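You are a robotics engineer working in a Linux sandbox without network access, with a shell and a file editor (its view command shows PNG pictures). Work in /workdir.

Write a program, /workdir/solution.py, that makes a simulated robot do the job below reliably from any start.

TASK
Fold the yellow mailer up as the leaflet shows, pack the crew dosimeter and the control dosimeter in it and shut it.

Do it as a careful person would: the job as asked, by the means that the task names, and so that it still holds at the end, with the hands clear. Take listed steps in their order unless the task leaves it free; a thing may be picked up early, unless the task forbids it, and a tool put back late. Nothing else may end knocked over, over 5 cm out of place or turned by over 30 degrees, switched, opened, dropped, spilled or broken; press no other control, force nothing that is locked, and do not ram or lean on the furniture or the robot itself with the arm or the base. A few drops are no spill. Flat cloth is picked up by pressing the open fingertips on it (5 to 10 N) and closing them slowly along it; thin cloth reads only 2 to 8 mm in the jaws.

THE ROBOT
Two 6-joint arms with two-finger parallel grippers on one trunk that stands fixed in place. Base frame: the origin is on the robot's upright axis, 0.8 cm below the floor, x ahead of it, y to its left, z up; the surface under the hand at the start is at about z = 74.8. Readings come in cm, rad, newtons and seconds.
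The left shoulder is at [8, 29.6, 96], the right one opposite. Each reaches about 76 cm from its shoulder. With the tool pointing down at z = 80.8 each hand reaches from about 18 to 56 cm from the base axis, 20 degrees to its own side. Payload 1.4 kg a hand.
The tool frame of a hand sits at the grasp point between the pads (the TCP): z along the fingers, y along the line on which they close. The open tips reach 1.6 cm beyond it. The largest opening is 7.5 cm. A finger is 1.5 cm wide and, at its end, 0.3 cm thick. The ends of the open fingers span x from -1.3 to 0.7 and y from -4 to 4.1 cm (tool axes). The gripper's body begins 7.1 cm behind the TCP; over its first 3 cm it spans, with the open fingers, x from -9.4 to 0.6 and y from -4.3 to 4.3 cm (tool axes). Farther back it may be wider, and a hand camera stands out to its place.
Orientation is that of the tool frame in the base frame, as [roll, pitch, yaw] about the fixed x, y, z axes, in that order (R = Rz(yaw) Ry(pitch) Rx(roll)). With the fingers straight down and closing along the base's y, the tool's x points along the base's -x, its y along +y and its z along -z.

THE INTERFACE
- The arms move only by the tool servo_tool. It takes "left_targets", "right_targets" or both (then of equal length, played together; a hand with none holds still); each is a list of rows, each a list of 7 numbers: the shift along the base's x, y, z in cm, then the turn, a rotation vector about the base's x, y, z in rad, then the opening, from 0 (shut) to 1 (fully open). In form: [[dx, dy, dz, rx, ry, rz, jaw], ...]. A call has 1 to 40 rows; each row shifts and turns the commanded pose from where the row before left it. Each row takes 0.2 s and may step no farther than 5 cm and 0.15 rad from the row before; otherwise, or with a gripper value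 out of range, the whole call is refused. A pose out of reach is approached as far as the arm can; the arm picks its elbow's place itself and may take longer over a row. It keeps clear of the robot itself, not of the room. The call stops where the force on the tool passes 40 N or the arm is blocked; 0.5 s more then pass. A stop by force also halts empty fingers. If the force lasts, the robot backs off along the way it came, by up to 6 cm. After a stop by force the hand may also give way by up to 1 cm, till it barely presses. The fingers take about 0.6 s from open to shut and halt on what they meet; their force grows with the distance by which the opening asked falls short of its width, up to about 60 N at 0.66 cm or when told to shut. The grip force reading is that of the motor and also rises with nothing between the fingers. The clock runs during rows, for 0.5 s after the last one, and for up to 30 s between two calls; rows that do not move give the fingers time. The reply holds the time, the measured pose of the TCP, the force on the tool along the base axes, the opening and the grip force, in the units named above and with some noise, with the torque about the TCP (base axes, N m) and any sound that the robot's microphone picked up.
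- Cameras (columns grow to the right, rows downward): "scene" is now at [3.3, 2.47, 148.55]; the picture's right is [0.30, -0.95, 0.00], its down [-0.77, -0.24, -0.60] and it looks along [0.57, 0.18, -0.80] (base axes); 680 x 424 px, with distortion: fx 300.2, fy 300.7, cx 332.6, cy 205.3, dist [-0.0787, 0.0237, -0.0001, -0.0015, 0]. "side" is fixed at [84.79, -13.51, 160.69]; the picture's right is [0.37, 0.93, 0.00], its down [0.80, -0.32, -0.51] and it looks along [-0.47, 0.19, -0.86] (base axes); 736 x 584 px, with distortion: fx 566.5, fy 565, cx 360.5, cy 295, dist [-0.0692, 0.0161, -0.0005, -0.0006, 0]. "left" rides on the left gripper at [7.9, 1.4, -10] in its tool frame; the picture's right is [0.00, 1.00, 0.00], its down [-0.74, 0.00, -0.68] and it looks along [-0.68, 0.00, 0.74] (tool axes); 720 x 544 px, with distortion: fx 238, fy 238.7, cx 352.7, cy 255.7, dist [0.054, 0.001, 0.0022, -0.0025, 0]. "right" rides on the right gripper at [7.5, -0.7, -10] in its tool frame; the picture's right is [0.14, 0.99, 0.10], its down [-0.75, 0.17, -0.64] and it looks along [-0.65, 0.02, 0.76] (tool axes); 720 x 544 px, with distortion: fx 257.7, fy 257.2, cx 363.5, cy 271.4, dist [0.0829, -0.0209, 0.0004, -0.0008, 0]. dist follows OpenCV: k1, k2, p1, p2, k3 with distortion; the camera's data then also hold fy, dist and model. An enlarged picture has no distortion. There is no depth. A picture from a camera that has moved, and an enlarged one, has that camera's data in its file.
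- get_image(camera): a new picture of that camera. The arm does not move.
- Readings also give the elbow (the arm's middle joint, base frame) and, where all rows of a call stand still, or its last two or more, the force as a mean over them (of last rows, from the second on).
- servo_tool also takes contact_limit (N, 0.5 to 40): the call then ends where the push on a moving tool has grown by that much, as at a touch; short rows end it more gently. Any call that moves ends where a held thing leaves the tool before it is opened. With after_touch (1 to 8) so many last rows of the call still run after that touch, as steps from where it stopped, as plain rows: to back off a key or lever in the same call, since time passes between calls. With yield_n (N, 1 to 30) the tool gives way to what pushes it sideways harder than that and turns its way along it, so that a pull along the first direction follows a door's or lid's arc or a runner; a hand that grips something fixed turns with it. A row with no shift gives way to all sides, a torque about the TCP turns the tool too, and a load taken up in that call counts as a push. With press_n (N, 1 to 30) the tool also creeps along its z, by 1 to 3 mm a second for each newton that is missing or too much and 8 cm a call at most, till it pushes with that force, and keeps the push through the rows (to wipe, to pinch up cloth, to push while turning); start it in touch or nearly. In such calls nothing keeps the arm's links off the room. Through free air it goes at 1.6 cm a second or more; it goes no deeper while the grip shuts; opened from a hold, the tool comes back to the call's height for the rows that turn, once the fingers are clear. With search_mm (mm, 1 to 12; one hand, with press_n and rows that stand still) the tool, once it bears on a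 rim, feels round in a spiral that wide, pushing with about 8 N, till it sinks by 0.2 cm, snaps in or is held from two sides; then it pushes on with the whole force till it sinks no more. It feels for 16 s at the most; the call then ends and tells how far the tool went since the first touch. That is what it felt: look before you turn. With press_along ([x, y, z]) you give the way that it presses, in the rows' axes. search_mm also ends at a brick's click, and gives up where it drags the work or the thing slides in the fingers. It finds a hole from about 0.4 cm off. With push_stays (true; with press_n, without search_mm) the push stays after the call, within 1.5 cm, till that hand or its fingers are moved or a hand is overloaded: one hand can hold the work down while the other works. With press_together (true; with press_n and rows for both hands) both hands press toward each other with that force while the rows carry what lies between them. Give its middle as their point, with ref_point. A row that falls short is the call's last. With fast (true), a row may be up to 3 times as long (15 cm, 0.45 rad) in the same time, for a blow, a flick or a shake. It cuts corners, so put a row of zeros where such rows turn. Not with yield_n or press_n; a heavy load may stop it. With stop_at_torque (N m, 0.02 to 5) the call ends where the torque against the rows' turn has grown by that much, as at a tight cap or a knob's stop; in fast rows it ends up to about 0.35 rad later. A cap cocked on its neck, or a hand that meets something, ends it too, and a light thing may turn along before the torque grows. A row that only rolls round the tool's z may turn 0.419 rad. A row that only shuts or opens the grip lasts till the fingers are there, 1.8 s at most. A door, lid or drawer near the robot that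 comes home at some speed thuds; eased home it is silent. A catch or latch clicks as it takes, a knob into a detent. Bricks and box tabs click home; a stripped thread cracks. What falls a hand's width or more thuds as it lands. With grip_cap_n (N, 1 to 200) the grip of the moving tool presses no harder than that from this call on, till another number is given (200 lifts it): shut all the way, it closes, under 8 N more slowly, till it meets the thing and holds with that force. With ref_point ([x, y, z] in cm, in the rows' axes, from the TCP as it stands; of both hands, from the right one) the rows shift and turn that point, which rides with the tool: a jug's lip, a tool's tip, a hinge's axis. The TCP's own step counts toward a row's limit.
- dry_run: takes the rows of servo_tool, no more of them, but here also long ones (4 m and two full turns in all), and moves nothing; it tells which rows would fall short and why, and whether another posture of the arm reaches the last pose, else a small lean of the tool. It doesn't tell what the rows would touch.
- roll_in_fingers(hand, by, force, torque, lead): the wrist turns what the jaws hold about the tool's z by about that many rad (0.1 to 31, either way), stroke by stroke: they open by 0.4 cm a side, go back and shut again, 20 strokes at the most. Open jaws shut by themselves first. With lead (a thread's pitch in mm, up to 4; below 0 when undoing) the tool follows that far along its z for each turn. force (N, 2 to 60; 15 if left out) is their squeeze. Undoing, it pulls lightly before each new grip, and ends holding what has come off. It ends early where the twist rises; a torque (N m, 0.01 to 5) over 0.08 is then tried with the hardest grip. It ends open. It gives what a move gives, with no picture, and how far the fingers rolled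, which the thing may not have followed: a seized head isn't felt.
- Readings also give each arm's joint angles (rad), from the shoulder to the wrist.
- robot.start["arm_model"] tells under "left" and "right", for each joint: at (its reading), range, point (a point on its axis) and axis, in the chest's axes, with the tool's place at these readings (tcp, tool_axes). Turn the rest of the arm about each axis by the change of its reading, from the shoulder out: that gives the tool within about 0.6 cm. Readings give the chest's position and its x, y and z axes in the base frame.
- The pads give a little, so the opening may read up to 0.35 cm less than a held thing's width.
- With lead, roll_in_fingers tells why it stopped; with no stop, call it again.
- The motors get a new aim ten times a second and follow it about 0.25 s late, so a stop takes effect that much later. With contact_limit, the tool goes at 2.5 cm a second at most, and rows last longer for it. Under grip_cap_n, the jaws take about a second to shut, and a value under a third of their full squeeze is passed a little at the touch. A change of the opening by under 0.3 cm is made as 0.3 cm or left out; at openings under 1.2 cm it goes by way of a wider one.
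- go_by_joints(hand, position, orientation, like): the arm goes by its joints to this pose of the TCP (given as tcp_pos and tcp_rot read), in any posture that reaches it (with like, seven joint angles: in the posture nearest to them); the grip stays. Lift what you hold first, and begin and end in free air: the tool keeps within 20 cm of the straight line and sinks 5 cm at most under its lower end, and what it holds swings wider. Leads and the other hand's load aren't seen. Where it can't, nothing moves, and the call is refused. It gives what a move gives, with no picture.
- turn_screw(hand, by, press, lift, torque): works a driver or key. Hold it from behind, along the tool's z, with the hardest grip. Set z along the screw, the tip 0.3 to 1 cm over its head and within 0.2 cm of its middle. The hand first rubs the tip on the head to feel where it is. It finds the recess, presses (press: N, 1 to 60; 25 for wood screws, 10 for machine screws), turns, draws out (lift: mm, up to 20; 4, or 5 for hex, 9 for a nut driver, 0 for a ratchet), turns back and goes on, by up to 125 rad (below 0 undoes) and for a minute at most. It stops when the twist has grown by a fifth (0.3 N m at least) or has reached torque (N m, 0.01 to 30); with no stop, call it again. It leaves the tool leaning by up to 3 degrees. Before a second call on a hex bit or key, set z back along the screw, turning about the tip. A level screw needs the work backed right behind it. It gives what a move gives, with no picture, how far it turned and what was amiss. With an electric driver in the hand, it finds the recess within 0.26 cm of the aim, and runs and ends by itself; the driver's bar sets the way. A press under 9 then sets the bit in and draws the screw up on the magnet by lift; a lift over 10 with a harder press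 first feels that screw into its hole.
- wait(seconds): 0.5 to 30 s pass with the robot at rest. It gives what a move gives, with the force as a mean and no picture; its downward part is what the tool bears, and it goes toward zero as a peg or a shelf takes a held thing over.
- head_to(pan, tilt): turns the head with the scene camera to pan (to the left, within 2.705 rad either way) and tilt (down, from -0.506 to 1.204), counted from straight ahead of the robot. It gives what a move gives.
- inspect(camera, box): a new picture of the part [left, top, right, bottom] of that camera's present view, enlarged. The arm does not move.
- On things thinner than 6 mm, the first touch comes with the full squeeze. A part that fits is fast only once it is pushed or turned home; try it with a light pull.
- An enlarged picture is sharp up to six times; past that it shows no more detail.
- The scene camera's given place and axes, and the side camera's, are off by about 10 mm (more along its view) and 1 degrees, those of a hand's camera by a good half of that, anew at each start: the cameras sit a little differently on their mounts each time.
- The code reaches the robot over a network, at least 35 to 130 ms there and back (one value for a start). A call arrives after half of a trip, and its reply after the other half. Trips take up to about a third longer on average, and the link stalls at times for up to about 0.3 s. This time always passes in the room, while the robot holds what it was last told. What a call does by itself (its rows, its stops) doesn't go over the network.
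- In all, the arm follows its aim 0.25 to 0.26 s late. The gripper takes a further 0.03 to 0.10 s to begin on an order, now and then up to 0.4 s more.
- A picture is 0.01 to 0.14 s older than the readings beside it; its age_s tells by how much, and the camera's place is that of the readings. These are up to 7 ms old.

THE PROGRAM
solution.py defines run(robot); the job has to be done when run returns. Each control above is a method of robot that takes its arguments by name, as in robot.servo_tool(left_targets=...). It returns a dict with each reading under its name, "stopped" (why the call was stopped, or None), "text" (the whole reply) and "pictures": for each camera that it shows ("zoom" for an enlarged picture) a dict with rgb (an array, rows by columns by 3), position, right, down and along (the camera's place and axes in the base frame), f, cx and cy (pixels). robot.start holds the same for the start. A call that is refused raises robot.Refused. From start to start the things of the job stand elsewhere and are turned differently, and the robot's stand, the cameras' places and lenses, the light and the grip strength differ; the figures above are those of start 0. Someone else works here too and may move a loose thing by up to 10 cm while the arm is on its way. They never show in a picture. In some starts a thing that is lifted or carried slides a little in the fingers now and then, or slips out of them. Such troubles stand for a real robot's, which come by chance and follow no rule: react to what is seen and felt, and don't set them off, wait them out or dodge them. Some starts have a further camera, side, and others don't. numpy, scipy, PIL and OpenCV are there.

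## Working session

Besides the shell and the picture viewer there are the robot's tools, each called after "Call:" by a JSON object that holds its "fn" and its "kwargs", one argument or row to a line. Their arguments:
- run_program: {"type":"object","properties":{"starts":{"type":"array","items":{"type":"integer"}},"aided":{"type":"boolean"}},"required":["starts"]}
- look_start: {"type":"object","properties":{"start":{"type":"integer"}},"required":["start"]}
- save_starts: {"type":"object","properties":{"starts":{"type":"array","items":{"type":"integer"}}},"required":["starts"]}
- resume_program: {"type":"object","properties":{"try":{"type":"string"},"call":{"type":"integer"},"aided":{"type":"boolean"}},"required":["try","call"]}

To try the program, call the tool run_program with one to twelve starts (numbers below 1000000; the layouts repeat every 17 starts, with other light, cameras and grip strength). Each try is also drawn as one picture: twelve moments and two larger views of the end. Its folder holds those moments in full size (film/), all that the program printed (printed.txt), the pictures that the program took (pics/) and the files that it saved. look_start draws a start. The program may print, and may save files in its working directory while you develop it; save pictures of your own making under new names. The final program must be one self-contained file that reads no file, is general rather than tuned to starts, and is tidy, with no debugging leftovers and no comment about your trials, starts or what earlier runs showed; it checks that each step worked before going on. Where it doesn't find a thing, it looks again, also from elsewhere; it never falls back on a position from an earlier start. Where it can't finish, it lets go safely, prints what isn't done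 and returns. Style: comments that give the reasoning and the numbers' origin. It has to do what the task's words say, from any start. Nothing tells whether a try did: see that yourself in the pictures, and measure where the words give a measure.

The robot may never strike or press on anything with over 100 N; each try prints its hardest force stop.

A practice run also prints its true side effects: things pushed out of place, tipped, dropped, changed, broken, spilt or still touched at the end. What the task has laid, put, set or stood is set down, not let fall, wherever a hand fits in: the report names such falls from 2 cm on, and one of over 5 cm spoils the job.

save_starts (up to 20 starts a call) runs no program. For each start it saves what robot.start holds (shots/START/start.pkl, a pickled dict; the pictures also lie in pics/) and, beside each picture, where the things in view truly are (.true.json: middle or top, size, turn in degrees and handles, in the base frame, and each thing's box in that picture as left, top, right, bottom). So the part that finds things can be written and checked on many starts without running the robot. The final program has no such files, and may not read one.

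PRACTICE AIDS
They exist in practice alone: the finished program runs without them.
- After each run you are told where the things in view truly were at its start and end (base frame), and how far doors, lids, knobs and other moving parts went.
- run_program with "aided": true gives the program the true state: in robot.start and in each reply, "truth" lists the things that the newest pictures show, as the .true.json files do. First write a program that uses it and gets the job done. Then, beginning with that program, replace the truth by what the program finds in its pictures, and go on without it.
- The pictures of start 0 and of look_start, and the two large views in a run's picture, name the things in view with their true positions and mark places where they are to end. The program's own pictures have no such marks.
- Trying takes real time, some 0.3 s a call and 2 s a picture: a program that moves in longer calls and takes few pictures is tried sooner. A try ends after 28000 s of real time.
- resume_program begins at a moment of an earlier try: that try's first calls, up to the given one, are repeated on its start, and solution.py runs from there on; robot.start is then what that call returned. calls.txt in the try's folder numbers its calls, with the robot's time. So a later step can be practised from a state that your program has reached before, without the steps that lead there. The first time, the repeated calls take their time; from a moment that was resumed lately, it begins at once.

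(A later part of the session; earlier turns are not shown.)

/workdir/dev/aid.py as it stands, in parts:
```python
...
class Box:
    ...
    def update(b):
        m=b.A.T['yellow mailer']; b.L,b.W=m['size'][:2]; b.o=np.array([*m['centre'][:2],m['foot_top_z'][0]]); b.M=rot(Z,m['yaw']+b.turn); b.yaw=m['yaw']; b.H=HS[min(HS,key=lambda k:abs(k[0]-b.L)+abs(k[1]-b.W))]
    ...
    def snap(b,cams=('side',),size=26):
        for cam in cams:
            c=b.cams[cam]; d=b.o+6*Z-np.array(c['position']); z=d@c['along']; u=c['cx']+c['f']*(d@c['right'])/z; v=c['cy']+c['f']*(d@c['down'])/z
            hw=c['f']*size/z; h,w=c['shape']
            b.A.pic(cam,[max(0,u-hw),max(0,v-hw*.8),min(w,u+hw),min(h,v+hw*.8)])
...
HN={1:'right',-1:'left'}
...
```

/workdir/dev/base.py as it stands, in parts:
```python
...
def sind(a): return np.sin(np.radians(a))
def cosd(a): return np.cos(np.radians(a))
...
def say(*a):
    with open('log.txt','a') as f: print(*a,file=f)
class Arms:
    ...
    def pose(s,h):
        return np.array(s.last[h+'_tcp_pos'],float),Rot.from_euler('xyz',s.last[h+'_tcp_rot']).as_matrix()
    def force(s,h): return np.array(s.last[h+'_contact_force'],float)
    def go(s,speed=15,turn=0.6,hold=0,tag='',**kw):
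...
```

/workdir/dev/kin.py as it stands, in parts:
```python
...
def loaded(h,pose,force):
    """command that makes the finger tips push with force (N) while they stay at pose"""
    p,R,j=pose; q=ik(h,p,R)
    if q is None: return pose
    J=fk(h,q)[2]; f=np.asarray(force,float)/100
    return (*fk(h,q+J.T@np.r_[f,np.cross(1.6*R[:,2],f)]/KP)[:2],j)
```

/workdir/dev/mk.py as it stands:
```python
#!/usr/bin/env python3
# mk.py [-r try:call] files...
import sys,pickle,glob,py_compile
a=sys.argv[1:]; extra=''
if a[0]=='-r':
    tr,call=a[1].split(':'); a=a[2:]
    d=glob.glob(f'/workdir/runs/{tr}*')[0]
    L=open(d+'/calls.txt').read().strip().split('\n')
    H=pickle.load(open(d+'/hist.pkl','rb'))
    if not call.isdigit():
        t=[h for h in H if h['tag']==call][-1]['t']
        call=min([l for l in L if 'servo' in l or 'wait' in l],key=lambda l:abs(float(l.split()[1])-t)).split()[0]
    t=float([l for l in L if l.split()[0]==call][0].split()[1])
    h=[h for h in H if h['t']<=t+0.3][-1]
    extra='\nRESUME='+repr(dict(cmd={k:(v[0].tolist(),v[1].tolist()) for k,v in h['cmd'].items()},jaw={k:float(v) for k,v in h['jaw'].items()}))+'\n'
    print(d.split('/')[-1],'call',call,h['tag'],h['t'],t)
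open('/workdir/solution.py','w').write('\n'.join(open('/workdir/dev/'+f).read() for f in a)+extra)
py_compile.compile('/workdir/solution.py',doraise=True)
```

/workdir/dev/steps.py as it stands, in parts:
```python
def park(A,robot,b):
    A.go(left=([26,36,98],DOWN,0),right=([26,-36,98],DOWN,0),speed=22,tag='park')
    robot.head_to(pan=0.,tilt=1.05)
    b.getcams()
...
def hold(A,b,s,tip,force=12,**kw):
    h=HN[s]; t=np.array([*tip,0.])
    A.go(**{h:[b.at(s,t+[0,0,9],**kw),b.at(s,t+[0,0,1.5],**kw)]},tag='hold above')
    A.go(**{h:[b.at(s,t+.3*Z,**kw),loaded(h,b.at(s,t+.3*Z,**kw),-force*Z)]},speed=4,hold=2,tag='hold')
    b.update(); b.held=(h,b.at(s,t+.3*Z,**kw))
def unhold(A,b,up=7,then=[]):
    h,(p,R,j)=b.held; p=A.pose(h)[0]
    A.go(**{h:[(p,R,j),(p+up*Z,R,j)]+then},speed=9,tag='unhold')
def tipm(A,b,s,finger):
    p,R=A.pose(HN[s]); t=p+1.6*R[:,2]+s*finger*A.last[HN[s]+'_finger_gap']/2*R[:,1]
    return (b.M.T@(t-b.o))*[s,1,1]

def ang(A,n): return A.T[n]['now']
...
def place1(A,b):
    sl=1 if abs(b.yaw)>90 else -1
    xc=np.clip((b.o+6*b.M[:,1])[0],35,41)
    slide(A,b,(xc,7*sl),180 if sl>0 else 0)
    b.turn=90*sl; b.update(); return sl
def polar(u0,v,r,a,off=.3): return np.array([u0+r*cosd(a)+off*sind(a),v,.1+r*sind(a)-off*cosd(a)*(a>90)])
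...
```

View /tmp/a.png

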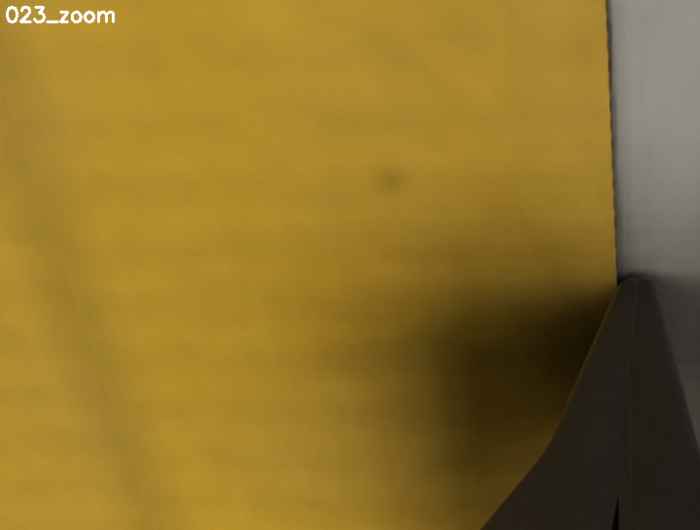

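Call:
{"fn": "resume_program", "kwargs": {
  "try": "029_start4",
  "call": 13,
  "aided": true
}}

```text
start 4: the program ran to its end; ended at 263 s after 145 calls; force stops 0; side effects: cm box is still touched; picture: runs/031_start4/film.png
truly, at the start (base frame, cm): yellow mailer middle [34.5, 8.2, 73.1], turned 167.0 degrees; crew dosimeter middle [39.2, 33.5, 74.0], turned 178.0 degrees; yellow mailer inside top [34.4, 7.7, 73.2], turned 167.0 degrees; control dosimeter middle [24.7, -35.6, 74.0], turned 143.0 degrees; yellow mailer lid middle [30.3, -9.6, 73.1], turned to 0.0 degrees (shut 90.0, open 0.0); yellow mailer left lid wing middle [39.1, -12.0, 73.1], turned to 0.0 degrees (shut 90.0, open 0.0); yellow mailer back wall middle [32.4, -0.8, 73.1], turned to -0.0 degrees (shut 90.0, open 0.0); yellow mailer tuck flap middle [28.3, -18.1, 73.1], turned to -0.0 degrees (shut 90.0, open 0.0); yellow mailer right lid wing middle [21.3, -7.8, 73.1], turned to 0.0 degrees (shut 90.0, open 0.0); yellow mailer left back ear middle [42.5, -3.0, 73.1], turned to 0.0 degrees (shut 90.0, open 0.0); yellow mailer right back ear middle [22.3, 1.8, 73.1], turned to 0.0 degrees (shut 90.0, open 0.0); yellow mailer left outer wall middle [44.8, 5.7, 73.1], turned to 0.0 degrees (shut 90.0, open 0.0); yellow mailer left wall top middle [47.8, 5.0, 73.1], turned to 0.0 degrees (shut 90.0, open 0.0); yellow mailer right outer wall middle [24.1, 10.6, 73.1], turned to -0.0 degrees (shut 90.0, open 0.0); yellow mailer left inner wall middle [50.8, 4.3, 73.1], turned to 0.0 degrees (shut 90.0, open 0.0); yellow mailer right wall top middle [21.1, 11.3, 73.1], turned to -0.0 degrees (shut 90.0, open 0.0)
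truly, at the end (base frame, cm): yellow mailer middle [34.9, 6.8, 73.1], turned 177.0 degrees; crew dosimeter middle [39.2, 33.5, 74.0], turned 178.0 degrees; yellow mailer inside top [34.9, 6.3, 73.2], turned 177.0 degrees; control dosimeter middle [24.7, -35.6, 74.0], turned 143.0 degrees; yellow mailer back wall middle [34.5, -2.4, 73.2], turned to 0.0 degrees (shut 90.0, open 0.0); yellow mailer front wall middle [35.3, 15.9, 73.2], turned to 0.2 degrees (shut 90.0, open 0.0); yellow mailer right back ear middle [24.1, -1.8, 73.2], turned to 0.0 degrees (shut 90.0, open 0.0); yellow mailer right front ear middle [24.9, 16.3, 73.2], turned to 0.0 degrees (shut 90.0, open 0.0); yellow mailer right outer wall middle [24.2, 7.2, 73.2], turned to 0.0 degrees (shut 90.0, open 0.0); yellow mailer left back ear middle [44.8, -2.7, 73.2], turned to 0.0 degrees (shut 90.0, open 0.0); yellow mailer lid middle [34.1, -11.5, 73.2], turned to -0.0 degrees (shut 90.0, open 0.0); yellow mailer left front ear middle [45.6, 15.3, 73.2], turned to 0.0 degrees (shut 90.0, open 0.0); yellow mailer right wall top middle [21.2, 7.4, 73.2], turned to -0.0 degrees (shut 90.0, open 0.0); yellow mailer left outer wall middle [45.5, 6.3, 73.2], turned to 0.0 degrees (shut 90.0, open 0.0); yellow mailer right lid wing middle [25.0, -11.3, 73.2], turned to 0.0 degrees (shut 90.0, open 0.0); yellow mailer right inner wall middle [18.1, 7.5, 73.2], turned to -0.0 degrees (shut 90.0, open 0.0)
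truly, parts that move: yellow mailer lid turns from 90 (shut) to 0 (open) degrees: 0 at the start, 0 to 0 on the way, -0 at the end; yellow mailer left lid wing turns from 90 (shut) to 0 (open) degrees: 0 at the start, 0 to 0 on the way, 0 at the end; yellow mailer back wall turns from 90 (shut) to 0 (open) degrees: -0 at the start, -0 to -0 on the way, 0 at the end; yellow mailer tuck flap turns from 90 (shut) to 0 (open) degrees: -0 at the start, -0 to -0 on the way, -0 at the end; yellow mailer right lid wing turns from 90 (shut) to 0 (open) degrees: 0 at the start, 0 to 0 on the way, 0 at the end; yellow mailer left back ear turns from 90 (shut) to 0 (open) degrees: 0 at the start, 0 to 0 on the way, 0 at the end; yellow mailer right back ear turns from 90 (shut) to 0 (open) degrees: 0 at the start, 0 to 0 on the way, 0 at the end; yellow mailer left outer wall turns from 90 (shut) to 0 (open) degrees: 0 at the start, 0 to 0 on the way, 0 at the end
(0, 0, 5, 0, 0, 0, 0) -0.1 z10.2 -0.0
(-8, 0, 5, 0, 0, 0, 0) -0.1 z12.6 11.8 11.8 11.8 11.8 11.8
(-16, 0, 5, 0, 0, 0, 0) -0.1 z13.3 12.3 12.3 12.3 12.3 12.3
(-24, 0, 5, 0, 0, 0, 0) -0.1 z9.7 0.0
(-8, 3, 5, 0, 0, 0, 0) -0.9 z11.5 -0.0
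(4, 3, 5, 0, 0, 0, 0) -0.3 z9.4 8.8 8.8 8.8 8.8 8.8
(12, 3, 5, 0, 0, 0, 0) -0.3 z12.7 -0.0
(-8, 0, 5, 0, -25, -12, 0) 0.0 z10.6 -0.0
(-8, 0, 5, 0, -25, 0, 0) -0.1 z10.3 -0.0
(-8, 0, 5, 0, -25, 12, 0) 0.0 z10.7 -0.0
(-8, 0, 5, 0, 25, -12, 0) 0.1 z13.7 -0.0
(-8, 0, 5, 0, 25, 0, 0) -0.1 z14.2 0.3
(-8, 0, 5, 0, 25, 12, 0) 0.0 z14.3 -0.0
(8, 3, 5, 0, -25, -12, 0) -0.1 z13.0 0.4
(8, 3, 5, 0, -25, 0, 0) -0.3 z13.1 1.0
(8, 3, 5, 0, -25, 12, 0) -0.2 z12.1 12.3 12.3 12.3 12.3 12.3
(8, 3, 5, 0, 25, -12, 0) -0.2 z16.4 -0.0
(8, 3, 5, 0, 25, 0, 0) -0.3 z17.4 -0.0
(8, 3, 5, 0, 25, 12, 0) -0.2 z17.6 1.0
(-8, 0, 5, 0, 0, 30, 30) 0.2 z12.3 12.0 11.8 11.6 -0.0
(-8, 0, 5, 0, 0, -30, -30) 0.1 z8.7 8.0 8.0 8.0 8.0 8.0
(-8, 0, 5, 15, 15, 0, 0) 0.1 z11.8 -0.0
(-8, 0, 5, -15, -15, 0, 0) -0.1 z12.5 10.6 10.6 10.6 10.6 10.6
(8, 3, 5, 0, 0, 30, 30) -0.1 z15.9 0.6
(8, 3, 5, 0, 0, -30, -30) 0.0 z9.7 9.9 9.9 9.9 9.9 9.9
(8, 3, 5, 15, 15, 0, 0) -0.4 z9.7 8.8 8.8 8.8 8.8 8.8
(8, 3, 5, -15, -15, 0, 0) -0.3 z12.5 0.2
```

```bash
cd /workdir/dev && cat > e9.py <<'E'
def main(robot):
    A=Arms(robot); b=Box(A)
    park(A,robot,b)
    sl=place1(A,b); L,W,H=b.L,b.W,b.H; rng=np.random.default_rng(int(L*100+W*10)); res=[]
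    A.go(left=b.at(-1,(14,0,9),lean=10),right=b.at(1,(14,0,9),lean=10),tag='placed')
    for s,u0,v,length,name,uh in ((-sl,W/2,-2.6,H,'front wall',W/2-1.5),(sl,1.5*W+H-.2,0,.89*H,'tuck flap',-W/2-H-2)):
      hold(A,b,-s,(uh,v),lean=32,force=13)
      h=HN[s]; n=-X
      for _ in range(45):
        U=rng.uniform; gap=int(rng.choice([0,3]))
        c=dict(gap=gap,l0=U(-20,5) if gap==0 else U(-8,15),ratio=U(0,1),d=U(1,9),f=U(1.5,7),az=U(-45,45),pitch=U(-12,12),speed=float(rng.choice([1.5,8])))
        b.update(); e=np.array([u0+length,v,0]); N=-s*b.M[:,0]; l0=c['l0']
        at=lambda t,l:b.at(s,t,lean=l,gap=gap,finger=-1,pitch=c['pitch'],spin=c['az'])
        try:
          A.go(**{h:[at(e-1.2*n+1.2*Z,l0)]},tag='edge above')
          A.go(**{h:[loaded(h,at(e-1.2*n,l0),-3*Z),loaded(h,at(e+.8*n,l0),-3*Z+3*N),loaded(h,at(e+.8*n,l0),-2.5*Z+3.5*N)]},speed=4,turn=.2,tag='edge push')
          t=tipm(A,b,s,-1); c['t0']=(t-e).tolist()
          A.go(**{h:loaded(h,at(t*[1,1,0],l0),-c['d']*Z+c['f']*N)},speed=4,tag='seat'); t=tipm(A,b,s,-1); c['t1']=(t-e).tolist(); c['a0']=ang(A,name); c['F1']=A.force(h).tolist()
          arc=lambda a:t+length*((1-cosd(a))*n+sind(a)*Z)
          A.go(**{h:[loaded(h,at(arc(k*16),l0-k*16*c['ratio']),c['f']*N) for k in (0,.33,.66,1)]},speed=c['speed'],turn=.7,tag='step')
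          c['t2']=(tipm(A,b,s,-1)-e).tolist(); c['a']=ang(A,name); c['F2']=A.force(h).tolist(); c['s']=s; res.append(c)
        except Halt as ex: say('halt',c)
        A.go(**{h:[(A.pose(h)[0]+.5*Z,A.pose(h)[1]),at(e-1.5*n+2*Z,l0)]},speed=8,tag='edge off'); A.hist=A.hist[-1:]
        json.dump(res,open('res.json','w'))
      unhold(A,b,7,[b.at(-s,(14,0,9),lean=10)])
E
./mk.py base.py kin.py aid.py steps.py e9.py
```

```text
(no output)
```

Call:
{"fn": "run_program", "kwargs": {
  "starts": [1,4,18,21],
  "aided": true
}}

```text
start 1: the program ran to its end; ended at 432 s after 243 calls; force stops 0; side effects: none; picture: runs/032_start1/film.png
truly, at the start (base frame, cm): yellow mailer middle [34.0, 6.8, 74.6], turned 158.0 degrees; crew dosimeter middle [48.6, 28.5, 75.5], turned -20.0 degrees; yellow mailer inside top [33.8, 6.4, 74.7], turned 158.0 degrees; control dosimeter middle [38.6, -32.6, 75.5], turned -73.0 degrees; yellow mailer lid middle [27.6, -9.3, 74.6], turned to -0.0 degrees (shut 90.0, open 0.0); yellow mailer front wall middle [37.1, 14.8, 74.6], turned to 0.0 degrees (shut 90.0, open 0.0); yellow mailer left lid wing middle [36.0, -12.9, 74.6], turned to 0.0 degrees (shut 90.0, open 0.0); yellow mailer back wall middle [30.7, -1.3, 74.6], turned to -0.0 degrees (shut 90.0, open 0.0); yellow mailer right front ear middle [27.6, 18.5, 74.6], turned to -0.0 degrees (shut 90.0, open 0.0); yellow mailer left back ear middle [40.3, -5.0, 74.6], turned to 0.0 degrees (shut 90.0, open 0.0); yellow mailer tuck flap middle [24.5, -17.0, 74.6], turned to -0.0 degrees (shut 90.0, open 0.0); yellow mailer right lid wing middle [19.0, -6.2, 74.6], turned to 0.0 degrees (shut 90.0, open 0.0); yellow mailer right outer wall middle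 [24.0, 10.7, 74.6], turned to -0.0 degrees (shut 90.0, open 0.0); yellow mailer left front ear middle [46.6, 10.9, 74.6], turned to -0.0 degrees (shut 90.0, open 0.0); yellow mailer right wall top middle [21.3, 11.8, 74.6], turned to -0.0 degrees (shut 90.0, open 0.0); yellow mailer right back ear middle [21.3, 2.6, 74.6], turned to 0.0 degrees (shut 90.0, open 0.0)
truly, at the end (base frame, cm): yellow mailer middle [35.0, 6.8, 74.6], turned 177.0 degrees; crew dosimeter middle [48.6, 28.5, 75.5], turned -20.0 degrees; yellow mailer inside top [35.0, 6.4, 74.7], turned 177.0 degrees; control dosimeter middle [38.6, -32.6, 75.5], turned -73.0 degrees; yellow mailer back wall middle [34.5, -1.9, 74.6], turned to -0.0 degrees (shut 90.0, open 0.0); yellow mailer lid middle [34.0, -10.4, 74.6], turned to -0.0 degrees (shut 90.0, open 0.0); yellow mailer left back ear middle [44.8, -2.3, 74.7], turned to 0.0 degrees (shut 90.0, open 0.0); yellow mailer right back ear middle [24.3, -1.1, 74.7], turned to 0.0 degrees (shut 90.0, open 0.0); yellow mailer left lid wing middle [43.1, -11.2, 74.7], turned to 0.1 degrees (shut 90.0, open 0.0); yellow mailer right lid wing middle [24.9, -10.2, 74.7], turned to 0.0 degrees (shut 90.0, open 0.0); yellow mailer left outer wall middle [45.6, 6.2, 74.7], turned to 0.0 degrees (shut 90.0, open 0.0); yellow mailer tuck flap middle [33.6, -18.7, 74.6], turned to 0.0 degrees (shut 90.0, open 0.0); yellow mailer right outer wall middle [24.4, 7.4, 74.7], turned to 0.0 degrees (shut 90.0, open 0.0); yellow mailer left wall top middle [48.6, 6.0, 74.7], turned to -0.0 degrees (shut 90.0, open 0.0); yellow mailer right wall top middle [21.4, 7.6, 74.7], turned to -0.0 degrees (shut 90.0, open 0.0); yellow mailer front wall middle [35.5, 15.4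, 74.7], turned to 0.0 degrees (shut 90.0, open 0.0)
truly, parts that move: yellow mailer lid turns from 90 (shut) to 0 (open) degrees: -0 at the start, -0 to -0 on the way, -0 at the end; yellow mailer front wall turns from 90 (shut) to 0 (open) degrees: 0 at the start, 0 to 16.1 on the way, 0 at the end; yellow mailer left lid wing turns from 90 (shut) to 0 (open) degrees: 0 at the start, 0 to 0.1 on the way, 0.1 at the end; yellow mailer back wall turns from 90 (shut) to 0 (open) degrees: -0 at the start, -0 to -0 on the way, -0 at the end; yellow mailer right front ear turns from 90 (shut) to 0 (open) degrees: -0 at the start, -0 to -0 on the way, 0 at the end; yellow mailer left back ear turns from 90 (shut) to 0 (open) degrees: 0 at the start, 0 to 0.1 on the way, 0 at the end; yellow mailer tuck flap turns from 90 (shut) to 0 (open) degrees: -0 at the start, -0 to -0 on the way, 0 at the end; yellow mailer right lid wing turns from 90 (shut) to 0 (open) degrees: 0 at the start, 0 to 0 on the way, 0 at the end
HALT hold above ['left hand out of reach, approached as far as the arm can: row 8 (row 8: the arm would meet the other arm; short by 1.8 cm and 0.07 rad)']

start 4: the program ran to its end; ended at 404 s after 240 calls; force stops 0; side effects: none; picture: runs/032_start4/film.png
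truly, at the start (base frame, cm): yellow mailer middle [34.5, 8.2, 73.1], turned 167.0 degrees; crew dosimeter middle [39.2, 33.5, 74.0], turned 178.0 degrees; yellow mailer inside top [34.4, 7.7, 73.2], turned 167.0 degrees; control dosimeter middle [24.7, -35.6, 74.0], turned 143.0 degrees; yellow mailer lid middle [30.3, -9.6, 73.1], turned to 0.0 degrees (shut 90.0, open 0.0); yellow mailer left lid wing middle [39.1, -12.0, 73.1], turned to 0.0 degrees (shut 90.0, open 0.0); yellow mailer back wall middle [32.4, -0.8, 73.1], turned to -0.0 degrees (shut 90.0, open 0.0); yellow mailer tuck flap middle [28.3, -18.1, 73.1], turned to -0.0 degrees (shut 90.0, open 0.0); yellow mailer right lid wing middle [21.3, -7.8, 73.1], turned to 0.0 degrees (shut 90.0, open 0.0); yellow mailer left back ear middle [42.5, -3.0, 73.1], turned to 0.0 degrees (shut 90.0, open 0.0); yellow mailer right back ear middle [22.3, 1.8, 73.1], turned to 0.0 degrees (shut 90.0, open 0.0); yellow mailer left outer wall middle [44.8, 5.7, 73.1], turned to 0.0 degrees (shut 90.0, open 0.0); yellow mailer left wall top middle [47.8, 5.0, 73.1], turned to 0.0 degrees (shut 90.0, open 0.0); yellow mailer right outer wall middle [24.1, 10.6, 73.1], turned to -0.0 degrees (shut 90.0, open 0.0); yellow mailer left inner wall middle [50.8, 4.3, 73.1], turned to 0.0 degrees (shut 90.0, open 0.0); yellow mailer right wall top middle [21.1, 11.3, 73.1], turned to -0.0 degrees (shut 90.0, open 0.0)
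truly, at the end (base frame, cm): yellow mailer middle [34.9, 7.2, 73.2], turned 177.0 degrees; crew dosimeter middle [39.2, 33.5, 74.0], turned 178.0 degrees; yellow mailer inside top [34.9, 6.7, 73.3], turned 177.0 degrees; control dosimeter middle [24.7, -35.6, 74.0], turned 143.0 degrees; yellow mailer back wall middle [34.4, -2.0, 73.1], turned to 0.0 degrees (shut 90.0, open 0.0); yellow mailer lid middle [33.9, -11.1, 73.1], turned to -0.0 degrees (shut 90.0, open 0.0); yellow mailer right back ear middle [24.1, -1.3, 73.2], turned to 0.0 degrees (shut 90.0, open 0.0); yellow mailer left back ear middle [44.8, -2.4, 73.2], turned to 0.0 degrees (shut 90.0, open 0.0); yellow mailer left lid wing middle [43.0, -11.8, 73.2], turned to 0.0 degrees (shut 90.0, open 0.0); yellow mailer right lid wing middle [24.8, -10.9, 73.2], turned to 0.0 degrees (shut 90.0, open 0.0); yellow mailer right outer wall middle [24.2, 7.7, 73.2], turned to 0.0 degrees (shut 90.0, open 0.0); yellow mailer left outer wall middle [45.5, 6.6, 73.2], turned to 0.0 degrees (shut 90.0, open 0.0); yellow mailer tuck flap middle [33.5, -19.8, 73.1], turned to 0.0 degrees (shut 90.0, open 0.0); yellow mailer right wall top middle [21.2, 7.9, 73.2], turned to -0.0 degrees (shut 90.0, open 0.0); yellow mailer left wall top middle [48.6, 6.4, 73.2], turned to -0.0 degrees (shut 90.0, open 0.0); yellow mailer front wall middle [35.4, 16.3, 73.2], turned to -0.0 degrees (shut 90.0, open 0.0)
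truly, parts that move: yellow mailer lid turns from 90 (shut) to 0 (open) degrees: 0 at the start, 0 to 0 on the way, -0 at the end; yellow mailer left lid wing turns from 90 (shut) to 0 (open) degrees: 0 at the start, 0 to 0 on the way, 0 at the end; yellow mailer back wall turns from 90 (shut) to 0 (open) degrees: -0 at the start, -0 to 2.4 on the way, 0 at the end; yellow mailer tuck flap turns from 90 (shut) to 0 (open) degrees: -0 at the start, -0 to -0 on the way, 0 at the end; yellow mailer right lid wing turns from 90 (shut) to 0 (open) degrees: 0 at the start, 0 to 0 on the way, 0 at the end; yellow mailer left back ear turns from 90 (shut) to 0 (open) degrees: 0 at the start, 0 to 0 on the way, 0 at the end; yellow mailer right back ear turns from 90 (shut) to 0 (open) degrees: 0 at the start, 0 to 0 on the way, 0 at the end; yellow mailer left outer wall turns from 90 (shut) to 0 (open) degrees: 0 at the start, 0 to 0 on the way, 0 at the end
HALT hold above ['left hand out of reach, approached as far as the arm can: row 9 (row 9: the arm would meet the other arm; short by 1.5 cm and 0.07 rad)']

start 18: the program ran to its end; ended at 428 s after 237 calls; force stops 0; side effects: none; picture: runs/032_start18/film.png
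truly, at the start (base frame, cm): yellow mailer middle [34.0, 6.8, 74.6], turned 158.0 degrees; crew dosimeter middle [48.6, 28.5, 75.5], turned -20.0 degrees; yellow mailer inside top [33.8, 6.4, 74.7], turned 158.0 degrees; control dosimeter middle [38.6, -32.6, 75.5], turned -73.0 degrees; yellow mailer lid middle [27.6, -9.3, 74.6], turned to -0.0 degrees (shut 90.0, open 0.0); yellow mailer left lid wing middle [36.0, -12.9, 74.6], turned to 0.0 degrees (shut 90.0, open 0.0); yellow mailer front wall middle [37.1, 14.8, 74.6], turned to 0.0 degrees (shut 90.0, open 0.0); yellow mailer right front ear middle [27.6, 18.5, 74.6], turned to -0.0 degrees (shut 90.0, open 0.0); yellow mailer tuck flap middle [24.5, -17.0, 74.6], turned to -0.0 degrees (shut 90.0, open 0.0); yellow mailer back wall middle [30.7, -1.3, 74.6], turned to -0.0 degrees (shut 90.0, open 0.0); yellow mailer left back ear middle [40.3, -5.0, 74.6], turned to 0.0 degrees (shut 90.0, open 0.0); yellow mailer right lid wing middle [19.0, -6.2, 74.6], turned to 0.0 degrees (shut 90.0, open 0.0); yellow mailer right outer wall middle [24.1, 10.7, 74.6], turned to -0.0 degrees (shut 90.0, open 0.0); yellow mailer left front ear middle [46.6, 10.9, 74.6], turned to -0.0 degrees (shut 90.0, open 0.0); yellow mailer right wall top middle [21.3, 11.8, 74.6], turned to -0.0 degrees (shut 90.0, open 0.0); yellow mailer right back ear middle [21.3, 2.6, 74.6], turned to 0.0 degrees (shut 90.0, open 0.0)
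truly, at the end (base frame, cm): yellow mailer middle [34.8, 7.1, 74.6], turned 176.0 degrees; crew dosimeter middle [48.6, 28.5, 75.5], turned -20.0 degrees; yellow mailer inside top [34.8, 6.7, 74.7], turned 176.0 degrees; control dosimeter middle [38.6, -32.6, 75.5], turned -73.0 degrees; yellow mailer back wall middle [34.2, -1.6, 74.7], turned to 0.0 degrees (shut 90.0, open 0.0); yellow mailer lid middle [33.6, -10.1, 74.6], turned to -0.0 degrees (shut 90.0, open 0.0); yellow mailer right back ear middle [24.0, -0.7, 74.7], turned to 0.0 degrees (shut 90.0, open 0.0); yellow mailer left back ear middle [44.5, -2.1, 74.7], turned to 0.0 degrees (shut 90.0, open 0.0); yellow mailer left lid wing middle [42.7, -11.0, 74.7], turned to 0.0 degrees (shut 90.0, open 0.0); yellow mailer right lid wing middle [24.5, -9.7, 74.7], turned to 0.0 degrees (shut 90.0, open 0.0); yellow mailer tuck flap middle [33.1, -18.3, 74.7], turned to 0.0 degrees (shut 90.0, open 0.0); yellow mailer right outer wall middle [24.2, 7.8, 74.7], turned to 0.0 degrees (shut 90.0, open 0.0); yellow mailer left outer wall middle [45.4, 6.4, 74.7], turned to 0.0 degrees (shut 90.0, open 0.0); yellow mailer right wall top middle [21.2, 8.0, 74.7], turned to -0.0 degrees (shut 90.0, open 0.0); yellow mailer left wall top middle [48.4, 6.2, 74.7], turned to -0.0 degrees (shut 90.0, open 0.0); yellow mailer front wall middle [35.4, 15.7, 75.0], turned to 6.6 degrees (shut 90.0, open 0.0)
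truly, parts that move: yellow mailer lid turns from 90 (shut) to 0 (open) degrees: -0 at the start, -0 to -0 on the way, -0 at the end; yellow mailer left lid wing turns from 90 (shut) to 0 (open) degrees: 0 at the start, 0 to 0 on the way, 0 at the end; yellow mailer front wall turns from 90 (shut) to 0 (open) degrees: 0 at the start, 0 to 21.2 on the way, 6.6 at the end; yellow mailer right front ear turns from 90 (shut) to 0 (open) degrees: -0 at the start, -0 to -0 on the way, 0 at the end; yellow mailer tuck flap turns from 90 (shut) to 0 (open) degrees: -0 at the start, -0 to -0 on the way, 0 at the end; yellow mailer back wall turns from 90 (shut) to 0 (open) degrees: -0 at the start, -0 to -0 on the way, 0 at the end; yellow mailer left back ear turns from 90 (shut) to 0 (open) degrees: 0 at the start, 0 to 0 on the way, 0 at the end; yellow mailer right lid wing turns from 90 (shut) to 0 (open) degrees: 0 at the start, 0 to 0 on the way, 0 at the end
HALT hold above ['left hand out of reach, approached as far as the arm can: row 8 (row 8: the arm would meet the other arm; short by 1.4 cm and 0.052 rad)']

start 21: the program ran to its end; ended at 402 s after 240 calls; force stops 0; side effects: none; picture: runs/032_start21/film.png
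truly, at the start (base frame, cm): yellow mailer middle [34.5, 8.2, 73.1], turned 167.0 degrees; crew dosimeter middle [39.2, 33.5, 74.0], turned 178.0 degrees; yellow mailer inside top [34.4, 7.7, 73.2], turned 167.0 degrees; control dosimeter middle [24.7, -35.6, 74.0], turned 143.0 degrees; yellow mailer front wall middle [36.6, 17.1, 73.1], turned to 0.0 degrees (shut 90.0, open 0.0); yellow mailer right front ear middle [26.5, 19.3, 73.1], turned to -0.0 degrees (shut 90.0, open 0.0); yellow mailer left front ear middle [46.6, 14.6, 73.1], turned to -0.0 degrees (shut 90.0, open 0.0); yellow mailer lid middle [30.3, -9.6, 73.1], turned to 0.0 degrees (shut 90.0, open 0.0); yellow mailer right lid wing middle [21.3, -7.8, 73.1], turned to 0.0 degrees (shut 90.0, open 0.0); yellow mailer tuck flap middle [28.3, -18.1, 73.1], turned to -0.0 degrees (shut 90.0, open 0.0); yellow mailer right outer wall middle [24.1, 10.6, 73.1], turned to -0.0 degrees (shut 90.0, open 0.0); yellow mailer back wall middle [32.4, -0.8, 73.1], turned to -0.0 degrees (shut 90.0, open 0.0); yellow mailer right back ear middle [22.3, 1.8, 73.1], turned to 0.0 degrees (shut 90.0, open 0.0); yellow mailer left lid wing middle [39.1, -12.0, 73.1], turned to 0.0 degrees (shut 90.0, open 0.0); yellow mailer right wall top middle [21.1, 11.3, 73.1], turned to -0.0 degrees (shut 90.0, open 0.0); yellow mailer left outer wall middle [44.8, 5.7, 73.1], turned to 0.0 degrees (shut 90.0, open 0.0)
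truly, at the end (base frame, cm): yellow mailer middle [34.9, 7.0, 73.2], turned 179.0 degrees; crew dosimeter middle [39.2, 33.5, 74.0], turned 178.0 degrees; yellow mailer inside top [34.9, 6.6, 73.3], turned 179.0 degrees; control dosimeter middle [24.7, -35.6, 74.0], turned 143.0 degrees; yellow mailer back wall middle [34.8, -2.2, 73.2], turned to 0.0 degrees (shut 90.0, open 0.0); yellow mailer lid middle [34.6, -11.2, 73.2], turned to -0.0 degrees (shut 90.0, open 0.0); yellow mailer right back ear middle [24.4, -1.8, 73.2], turned to 0.0 degrees (shut 90.0, open 0.0); yellow mailer left lid wing middle [43.7, -11.7, 73.2], turned to 0.0 degrees (shut 90.0, open 0.0); yellow mailer left back ear middle [45.1, -2.2, 73.2], turned to 0.0 degrees (shut 90.0, open 0.0); yellow mailer right lid wing middle [25.5, -11.4, 73.2], turned to 0.0 degrees (shut 90.0, open 0.0); yellow mailer right outer wall middle [24.3, 7.2, 73.2], turned to 0.0 degrees (shut 90.0, open 0.0); yellow mailer tuck flap middle [34.4, -20.0, 73.2], turned to 0.0 degrees (shut 90.0, open 0.0); yellow mailer left outer wall middle [45.6, 6.8, 73.2], turned to 0.0 degrees (shut 90.0, open 0.0); yellow mailer right wall top middle [21.2, 7.3, 73.2], turned to -0.0 degrees (shut 90.0, open 0.0); yellow mailer left wall top middle [48.7, 6.8, 73.2], turned to -0.0 degrees (shut 90.0, open 0.0); yellow mailer front wall middle [35.1, 16.2, 73.2], turned to -0.0 degrees (shut 90.0, open 0.0)
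truly, parts that move: yellow mailer front wall turns from 90 (shut) to 0 (open) degrees: 0 at the start, 0 to 11.6 on the way, -0 at the end; yellow mailer right front ear turns from 90 (shut) to 0 (open) degrees: -0 at the start, -0 to 0.1 on the way, 0 at the end; yellow mailer left front ear turns from 90 (shut) to 0 (open) degrees: -0 at the start, -0 to 0.1 on the way, 0 at the end; yellow mailer lid turns from 90 (shut) to 0 (open) degrees: 0 at the start, 0 to 0 on the way, -0 at the end; yellow mailer right lid wing turns from 90 (shut) to 0 (open) degrees: 0 at the start, 0 to 0 on the way, 0 at the end; yellow mailer tuck flap turns from 90 (shut) to 0 (open) degrees: -0 at the start, -0 to -0 on the way, 0 at the end; yellow mailer right outer wall turns from 90 (shut) to 0 (open) degrees: -0 at the start, -0 to -0 on the way, 0 at the end; yellow mailer back wall turns from 90 (shut) to 0 (open) degrees: -0 at the start, -0 to 2.1 on the way, 0 at the end
HALT hold above ['left hand out of reach, approached as far as the arm can: row 10 (row 10: the arm would meet the other arm; short by 2.5 cm and 0.105 rad)']
```

```bash
cd /workdir && cat > dev/an.py <<'E'
import json,glob,numpy as np,sys
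R=[]
for f in sorted(glob.glob(f'/workdir/runs/{sys.argv[1]}*/res.json')):
    r=json.load(open(f)); R+=r
    print(f.split('/')[-2],[(s,len(x),round(np.mean([c['a']>6 for c in x]),2),max(c['a0'] for c in x)) for s in (-1,1) if (x:=[c for c in r if c['s']==s])])
for gap in (0,3):
    S=[c for c in R if c['gap']==gap]
    if not S: continue
    ok=np.array([c['a']>6 for c in S]); print('gap',gap,len(S),ok.mean().round(2))
    for k in [k for k in S[0] if k not in('gap','a','s') and np.isscalar(S[0][k])]:
        v=np.array([c[k] for c in S]); print(f'  {k:6}',*[f'{v[i].mean():6.1f}:{ok[i].mean():.2f}' for i in np.array_split(np.argsort(v),6)])
E
python3 dev/an.py 032
```

```text
032_start1 [(-1, 44, np.float64(0.05), 0.9)]
032_start18 [(-1, 45, np.float64(0.13), 6.7)]
032_start21 [(-1, 45, np.float64(0.13), 0.9)]
032_start4 [(-1, 45, np.float64(0.16), 1.0)]
gap 0 103 0.19
  l0      -18.6:0.06  -14.1:0.12  -11.2:0.35   -6.1:0.41   -1.2:0.24    2.9:0.00
  ratio     0.1:0.33    0.2:0.18    0.4:0.24    0.5:0.29    0.7:0.00    0.9:0.12
  d         1.8:0.11    3.2:0.24    4.2:0.47    5.9:0.00    7.0:0.06    8.2:0.29
  f         1.9:0.00    2.6:0.06    3.3:0.06    4.3:0.29    5.5:0.41    6.7:0.35
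  az      -39.1:0.17  -17.9:0.41   -3.5:0.24   12.5:0.18   26.6:0.06   39.7:0.12
  pitch    -9.2:0.22   -6.1:0.41   -0.1:0.18    3.1:0.06    6.9:0.18   10.5:0.12
  speed     1.5:0.00    1.5:0.29    1.5:0.35    8.0:0.12    8.0:0.35    8.0:0.06
  a0        0.0:0.00    0.0:0.18    0.0:0.18    0.0:0.24    0.4:0.29    4.0:0.29
gap 3 76 0.01
  l0       -7.0:0.00   -4.7:0.00   -1.2:0.00    4.1:0.08    6.6:0.00   11.4:0.00
  ratio     0.1:0.00    0.3:0.00    0.4:0.00    0.6:0.00    0.7:0.08    0.9:0.00
  d         1.7:0.00    2.4:0.08    4.3:0.00    6.1:0.00    6.9:0.00    8.2:0.00
  f         1.9:0.00    2.6:0.00    3.0:0.00    4.1:0.00    5.3:0.08    6.7:0.00
  az      -39.3:0.00  -25.3:0.08  -10.7:0.00    7.6:0.00   17.8:0.00   35.2:0.00
  pitch   -10.3:0.08   -7.0:0.00   -4.0:0.00   -1.8:0.00    0.9:0.00    6.3:0.00
  speed     1.5:0.00    1.5:0.00    1.5:0.00    7.5:0.00    8.0:0.00    8.0:0.08
  a0        0.0:0.00    0.0:0.00    0.0:0.00    0.0:0.08    0.0:0.00    0.3:0.00
```

```bash
cd /workdir && python3 - <<'E'
import json,numpy as np
np.set_printoptions(precision=1,suppress=True)
for st in (18,4):
  R=json.load(open(f'runs/032_start{st}/res.json'))
  for i,c in enumerate(R):
    if c['f']>4.3 or c['a']>2: print(i,c['gap'],*[f"{k}={c[k]:.0f}" for k in('l0','d','f','az','pitch','speed')],np.array(c['t0'])[::2],np.array(c['t1'])[::2],np.array(c['t2'])[::2],np.round(c['F1'][1:]),np.round(c['F2'][1:]),c['a0'],c['a'])
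E
```

```text
2 3 l0=9 d=7 f=7 az=19 pitch=-4 speed=2 [-0.6  0.3] [-0.7  0.2] [-4.  2.] [5. 8.] [ 1. -0.] -0.0 -0.0
3 0 l0=-17 d=1 f=5 az=28 pitch=3 speed=8 [-0.3  0. ] [-0.3  0.1] [-2.8  1.4] [ 4. -1.] [ 1. -1.] -0.0 -0.0
6 0 l0=-13 d=6 f=7 az=25 pitch=1 speed=2 [-0.3 -0. ] [-0.3 -0. ] [-4.3  1.6] [7. 5.] [-1. -0.] 0.0 0.3
7 3 l0=-4 d=2 f=7 az=14 pitch=-1 speed=8 [-0.6  0.5] [-3.6  0.2] [-7.6  2. ] [1. 2.] [0. 0.] -0.0 -0.0
8 3 l0=0 d=8 f=6 az=9 pitch=-7 speed=2 [-1.8  0.3] [-2.9  0.3] [-6.7  1.7] [4. 7.] [2. 0.] 0.0 -0.0
10 0 l0=-11 d=2 f=6 az=39 pitch=-2 speed=8 [-0.2  0. ] [-0.2  0.1] [-3.3  1.9] [5. 1.] [1. 0.] 0.0 0.0
11 0 l0=-17 d=1 f=5 az=-41 pitch=-6 speed=2 [-0.1 -0. ] [-0.1 -0. ] [-2.3  0.9] [ 4. -1.] [-0. -0.] -0.0 -0.0
13 3 l0=9 d=9 f=5 az=-15 pitch=-5 speed=8 [-0.5  0.1] [-0.5  0. ] [-2.6  1.6] [5. 7.] [ 1. -0.] -0.0 0.3
18 3 l0=-7 d=7 f=4 az=-43 pitch=-3 speed=2 [-1.1  0.3] [-1.6  0.2] [-3.7  1.9] [4. 4.] [ 1. -0.] -0.0 -0.0
20 0 l0=-1 d=3 f=7 az=26 pitch=12 speed=8 [-0.3  0.1] [-0.3  0.2] [-0.8  1.9] [6. 3.] [ 6. -1.] 0.0 19.3
21 3 l0=-2 d=9 f=3 az=34 pitch=-4 speed=2 [-1.6  0.5] [-1.7  0.4] [-3.3  1.9] [ 4. 12.] [-0.  0.] -0.0 2.8
22 3 l0=0 d=7 f=6 az=17 pitch=9 speed=2 [-1.5  0.3] [-2.   0.3] [-5.8  2.2] [4. 5.] [-1. -1.] -0.0 2.9
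23 0 l0=-18 d=7 f=2 az=2 pitch=-11 speed=2 [-0.3 -0. ] [-0.2 -0.1] [-1.6  1.5] [4. 3.] [-0. -0.] 2.7 4.9
24 3 l0=3 d=7 f=5 az=12 pitch=-12 speed=2 [-1.9  0.4] [-2.4  0.4] [-5.3  2.1] [3. 4.] [0. 0.] -0.0 2.8
25 0 l0=-19 d=6 f=6 az=-43 pitch=-7 speed=2 [-0.1  0.1] [-0.1 -0.1] [-2.9  1.1] [8. 5.] [1. 1.] 0.5 4.7
26 0 l0=-13 d=8 f=2 az=5 pitch=-8 speed=2 [-0.3  0. ] [-0.2 -0.1] [-1.2  1.3] [2. 4.] [-0.  0.] 4.7 5.1
27 0 l0=4 d=6 f=3 az=-5 pitch=1 speed=2 [-0.4  0.1] [-0.3 -0. ] [-2.4  1.9] [2. 2.] [-0. -0.] 4.4 4.4
28 3 l0=-4 d=4 f=3 az=-27 pitch=-10 speed=2 [-1.7  0.3] [-2.1  0.3] [-3.9  1.9] [4. 4.] [1. 0.] 0.2 2.9
29 0 l0=-3 d=6 f=3 az=2 pitch=1 speed=8 [-0.5  0.1] [-0.4 -0.1] [-1.6  1.8] [4. 4.] [ 0. -0.] 2.7 3.4
30 0 l0=-1 d=4 f=2 az=40 pitch=8 speed=2 [-0.1  0.2] [-0.   0.1] [-1.2  1.9] [2. 5.] [ 1. -1.] 3.2 4.9
31 0 l0=-18 d=8 f=3 az=-8 pitch=7 speed=2 [-0.2 -0. ] [-0.1 -0.3] [-2.3  1.2] [6. 5.] [ 0. -0.] 3.9 4.9
32 0 l0=-7 d=8 f=2 az=-11 pitch=2 speed=2 [-0.3  0.1] [-0.2 -0.2] [-1.6  1.6] [2. 4.] [1. 0.] 3.8 4.9
33 3 l0=5 d=2 f=7 az=-5 pitch=-2 speed=8 [-0.7  0.1] [-0.8  0.2] [-4.8  2.1] [6. 0.] [ 1. -0.] 1.0 5.6
34 0 l0=4 d=1 f=4 az=-42 pitch=3 speed=2 [-0.   0.1] [0.  0.1] [-2.5  1.8] [ 2. -1.] [2. 1.] 6.0 5.6
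35 3 l0=-6 d=4 f=4 az=-40 pitch=4 speed=2 [-1.7  0.5] [-2.6  0.5] [-5.2  1.9] [3. 4.] [2. 1.] 0.3 3.0
36 0 l0=-1 d=2 f=2 az=9 pitch=6 speed=8 [-0.4  0.1] [-0.2  0.1] [-1.   1.5] [1. 1.] [ 1. -1.] 2.9 4.5
37 0 l0=-10 d=9 f=7 az=6 pitch=-4 speed=8 [-0.3  0.1] [-0.3 -0.1] [-0.6  1.4] [7. 7.] [8. 2.] 4.4 19.6
38 0 l0=-19 d=6 f=2 az=17 pitch=3 speed=8 [-0.2  0.1] [-0.  -0.1] [-1.3  1.3] [4. 6.] [ 1. -0.] 3.5 5.0
39 0 l0=-2 d=5 f=7 az=36 pitch=8 speed=2 [-0.1  0.1] [-0.1  0.1] [-0.5  1.8] [7. 4.] [ 8. -1.] 4.7 21.2
40 0 l0=-19 d=3 f=4 az=-22 pitch=9 speed=8 [0. 0.] [ 0.  -0.1] [-2.3  1.5] [ 4. -0.] [ 1. -0.] 5.0 6.8
41 0 l0=3 d=3 f=2 az=23 pitch=8 speed=8 [-0.2  0.2] [-0.1  0.1] [-0.7  1.9] [2. 3.] [1. 0.] 6.7 5.8
42 3 l0=-7 d=2 f=3 az=37 pitch=7 speed=2 [-1.8  0.4] [-2.3  0.5] [-4.5  2.3] [2. 2.] [-0. -0.] 1.3 4.2
43 0 l0=-4 d=8 f=5 az=-33 pitch=5 speed=8 [-0.  -0.1] [-0.  -0.2] [-0.3  1.2] [5. 1.] [ 5. -2.] 3.3 17.8
44 0 l0=-8 d=9 f=2 az=-37 pitch=0 speed=8 [ 0.2 -0. ] [ 0.4 -0.2] [-0.6  1.4] [2. 8.] [-0. -1.] 5.1 6.6
0 3 l0=4 d=3 f=6 az=-19 pitch=-10 speed=8 [-0.1  0.2] [-0.1  0.2] [-0.2  1.7] [7. 1.] [7. 0.] -0.0 8.4
3 0 l0=-20 d=4 f=7 az=-36 pitch=-1 speed=8 [0.3 0.3] [0.3 0.2] [-2.6  1.1] [6. 4.] [-0. -0.] -0.0 -0.0
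5 0 l0=-13 d=4 f=4 az=8 pitch=4 speed=2 [0.  0.1] [0.1 0.1] [0.  1.6] [2. 4.] [ 4. -0.] -0.0 6.3
6 0 l0=-1 d=4 f=7 az=-11 pitch=-8 speed=2 [0.  0.1] [-0.   0.1] [-0.1  1.3] [6. 2.] [ 7. -1.] 0.1 9.4
10 0 l0=-2 d=5 f=6 az=-22 pitch=-9 speed=2 [0.1 0.1] [0.1 0.1] [0.1 1.1] [5. 8.] [ 6. -1.] 0.0 6.4
12 3 l0=-6 d=6 f=6 az=16 pitch=10 speed=2 [-1.8  0.3] [-2.7  0.3] [-6.4  1.6] [3. 7.] [ 1. -1.] 0.0 -0.0
16 0 l0=-13 d=8 f=4 az=40 pitch=-10 speed=2 [0.3 0.1] [ 0.4 -0. ] [-2.2  1.2] [4. 5.] [-0. -1.] -0.0 0.5
17 0 l0=2 d=7 f=3 az=-12 pitch=1 speed=8 [-0. -0.] [ 0.2 -0.1] [0. 1.] [3. 8.] [ 4. -1.] 0.3 4.8
18 0 l0=-13 d=4 f=5 az=-30 pitch=-7 speed=2 [0.2 0.3] [0.2 0.2] [0.2 1.4] [5. 6.] [6. 0.] 0.3 7.6
19 3 l0=6 d=6 f=5 az=-21 pitch=-9 speed=2 [-0.1  0.1] [-0.   0.1] [-2.   1.4] [3. 6.] [-0.  0.] 0.0 -0.0
21 0 l0=1 d=9 f=6 az=36 pitch=-7 speed=8 [0.2 0. ] [ 0.2 -0. ] [-3.   1.4] [6. 7.] [ 1. -0.] -0.0 -0.0
23 0 l0=-13 d=5 f=6 az=-32 pitch=-11 speed=8 [0.2 0.3] [0.2 0.2] [-2.7  1.1] [5. 5.] [ 0. -1.] -0.0 0.4
24 3 l0=12 d=2 f=5 az=-28 pitch=-2 speed=2 [-0.   0.1] [0.  0.1] [-2.5  1.3] [4. 2.] [-1. -1.] 0.4 -0.0
25 3 l0=3 d=2 f=7 az=-42 pitch=3 speed=8 [-0.7  0.2] [-1.8  0.2] [-6.4  1.6] [3. 5.] [1. 1.] -0.0 -0.0
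26 0 l0=-12 d=1 f=4 az=0 pitch=-7 speed=2 [-0.1  0.1] [-0.1  0.1] [-0.1  1.6] [4. 1.] [4. 1.] -0.0 8.2
27 3 l0=-4 d=7 f=7 az=-13 pitch=-1 speed=8 [-1.4  0.4] [-2.7  0.2] [-7.   1.4] [4. 8.] [0. 0.] -0.0 -0.0
32 0 l0=-1 d=6 f=6 az=-20 pitch=10 speed=2 [0.1 0.1] [0. 0.] [-4.   1.4] [ 6. 11.] [1. 0.] 1.0 -0.0
35 3 l0=4 d=2 f=3 az=1 pitch=-2 speed=2 [-0.3 -0. ] [-0.2  0. ] [-0.2  1.1] [2. 6.] [ 4. -1.] 0.5 5.3
36 0 l0=-15 d=7 f=5 az=37 pitch=-3 speed=2 [0.3 0.1] [0.3 0. ] [-2.   1.1] [4. 7.] [-0. -0.] 0.3 0.4
41 0 l0=-10 d=3 f=6 az=-23 pitch=1 speed=8 [0.2 0.1] [0.2 0.1] [0.  1.3] [5. 6.] [7. 0.] -0.0 10.7
44 0 l0=-19 d=4 f=5 az=-42 pitch=11 speed=8 [0.3 0.2] [0.3 0.2] [-2.6  0.8] [2. 8.] [1. 0.] -0.0 -0.0
```

```bash
cd /workdir/dev
cat > e9.py <<'E'
def long_bite(A,b,s,u0,len1,len2,v,top=24,f=4,l0=-5,ratio=.75):
    h=HN[s]; N=-s*b.M[:,0]; n=-X
    edge=lambda a:np.array([u0+len1*cosd(a)+len2*cosd(1.4*a),v,len1*sind(a)+len2*sind(1.4*a)]); e=edge(0)
    at=lambda t,l:b.at(s,t,lean=l)
    A.go(**{h:[at(e-1.2*n+4*Z,l0),at(e-1.2*n+1.2*Z,l0)]},tag='edge above')
    A.go(**{h:[loaded(h,at(e-1.2*n,l0),-3*Z),loaded(h,at(e+.8*n,l0),-3*Z+3*N),loaded(h,at(e+.8*n,l0),-2.5*Z+5*N)]},speed=4,turn=.2,tag='edge push')
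    d=tipm(A,b,s,-1)-e; say('   contact',d.round(2))
    P=[loaded(h,at(edge(a)+d,l0-1.4*a*ratio),(f+(a<1))*(cosd(a)*N-sind(a)*Z)+1.5*Z) for a in np.linspace(0,top,9)]
    for k in (P[:3],P[3:5],P[5:7],P[7:]): A.go(**{h:k},speed=8,turn=.7,tag='edge up')
    A.go(**{h:[at(edge(top)+d+[1,0,1],l0-1.4*top*ratio),at(e-2*n+(edge(top)[2]+1)*Z,10)]},speed=8,tag='edge off')
    b.update()
def main(robot):
    A=Arms(robot); b=Box(A)
    park(A,robot,b)
    s=place1(A,b); L,W,H=b.L,b.W,b.H; h=HN[s]; t=.89*H
    A.go(**{HN[-s]:b.at(-s,(10,0,9),lean=10),h:b.at(s,(28,0,9),lean=10)},tag='placed')
    hold(A,b,-s,(-W/2-1.5,0),lean=30,force=12)
    for _ in range(3):
        long_bite(A,b,s,W/2+H,W-.2,t,0)
        if ang(A,'lid')>3: break
    unhold(A,b,2); hold(A,b,-s,(W/2-3,0),lean=35,force=12)
    R=H+W-.2+t; at=lambda r,a,l:b.at(s,polar(W/2,0,r,a),lean=l)
    A.go(**{h:[at(R+3,8,55),at(R+2,0,55),at(R-2.5,1,55)]},speed=6,tag='under'); b.snap()
    for r,a,l in ((R-4,10,58),(R-6,25,62),(R-8,45,65),(R-10,65,65),(R-11,85,60),(R-12,105,55)):
        A.go(**{h:at(r,a,l)},speed=6,tag=f'B {a}')
    b.snap()
    A.go(**{h:[at(R-12,80,60),at(R-12,55,62),at(R-10,30,62),at(R,15,55)]},speed=8,tag='free'); b.snap()
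E
./mk.py base.py kin.py aid.py steps.py e9.py
```

```text
(no output)
```

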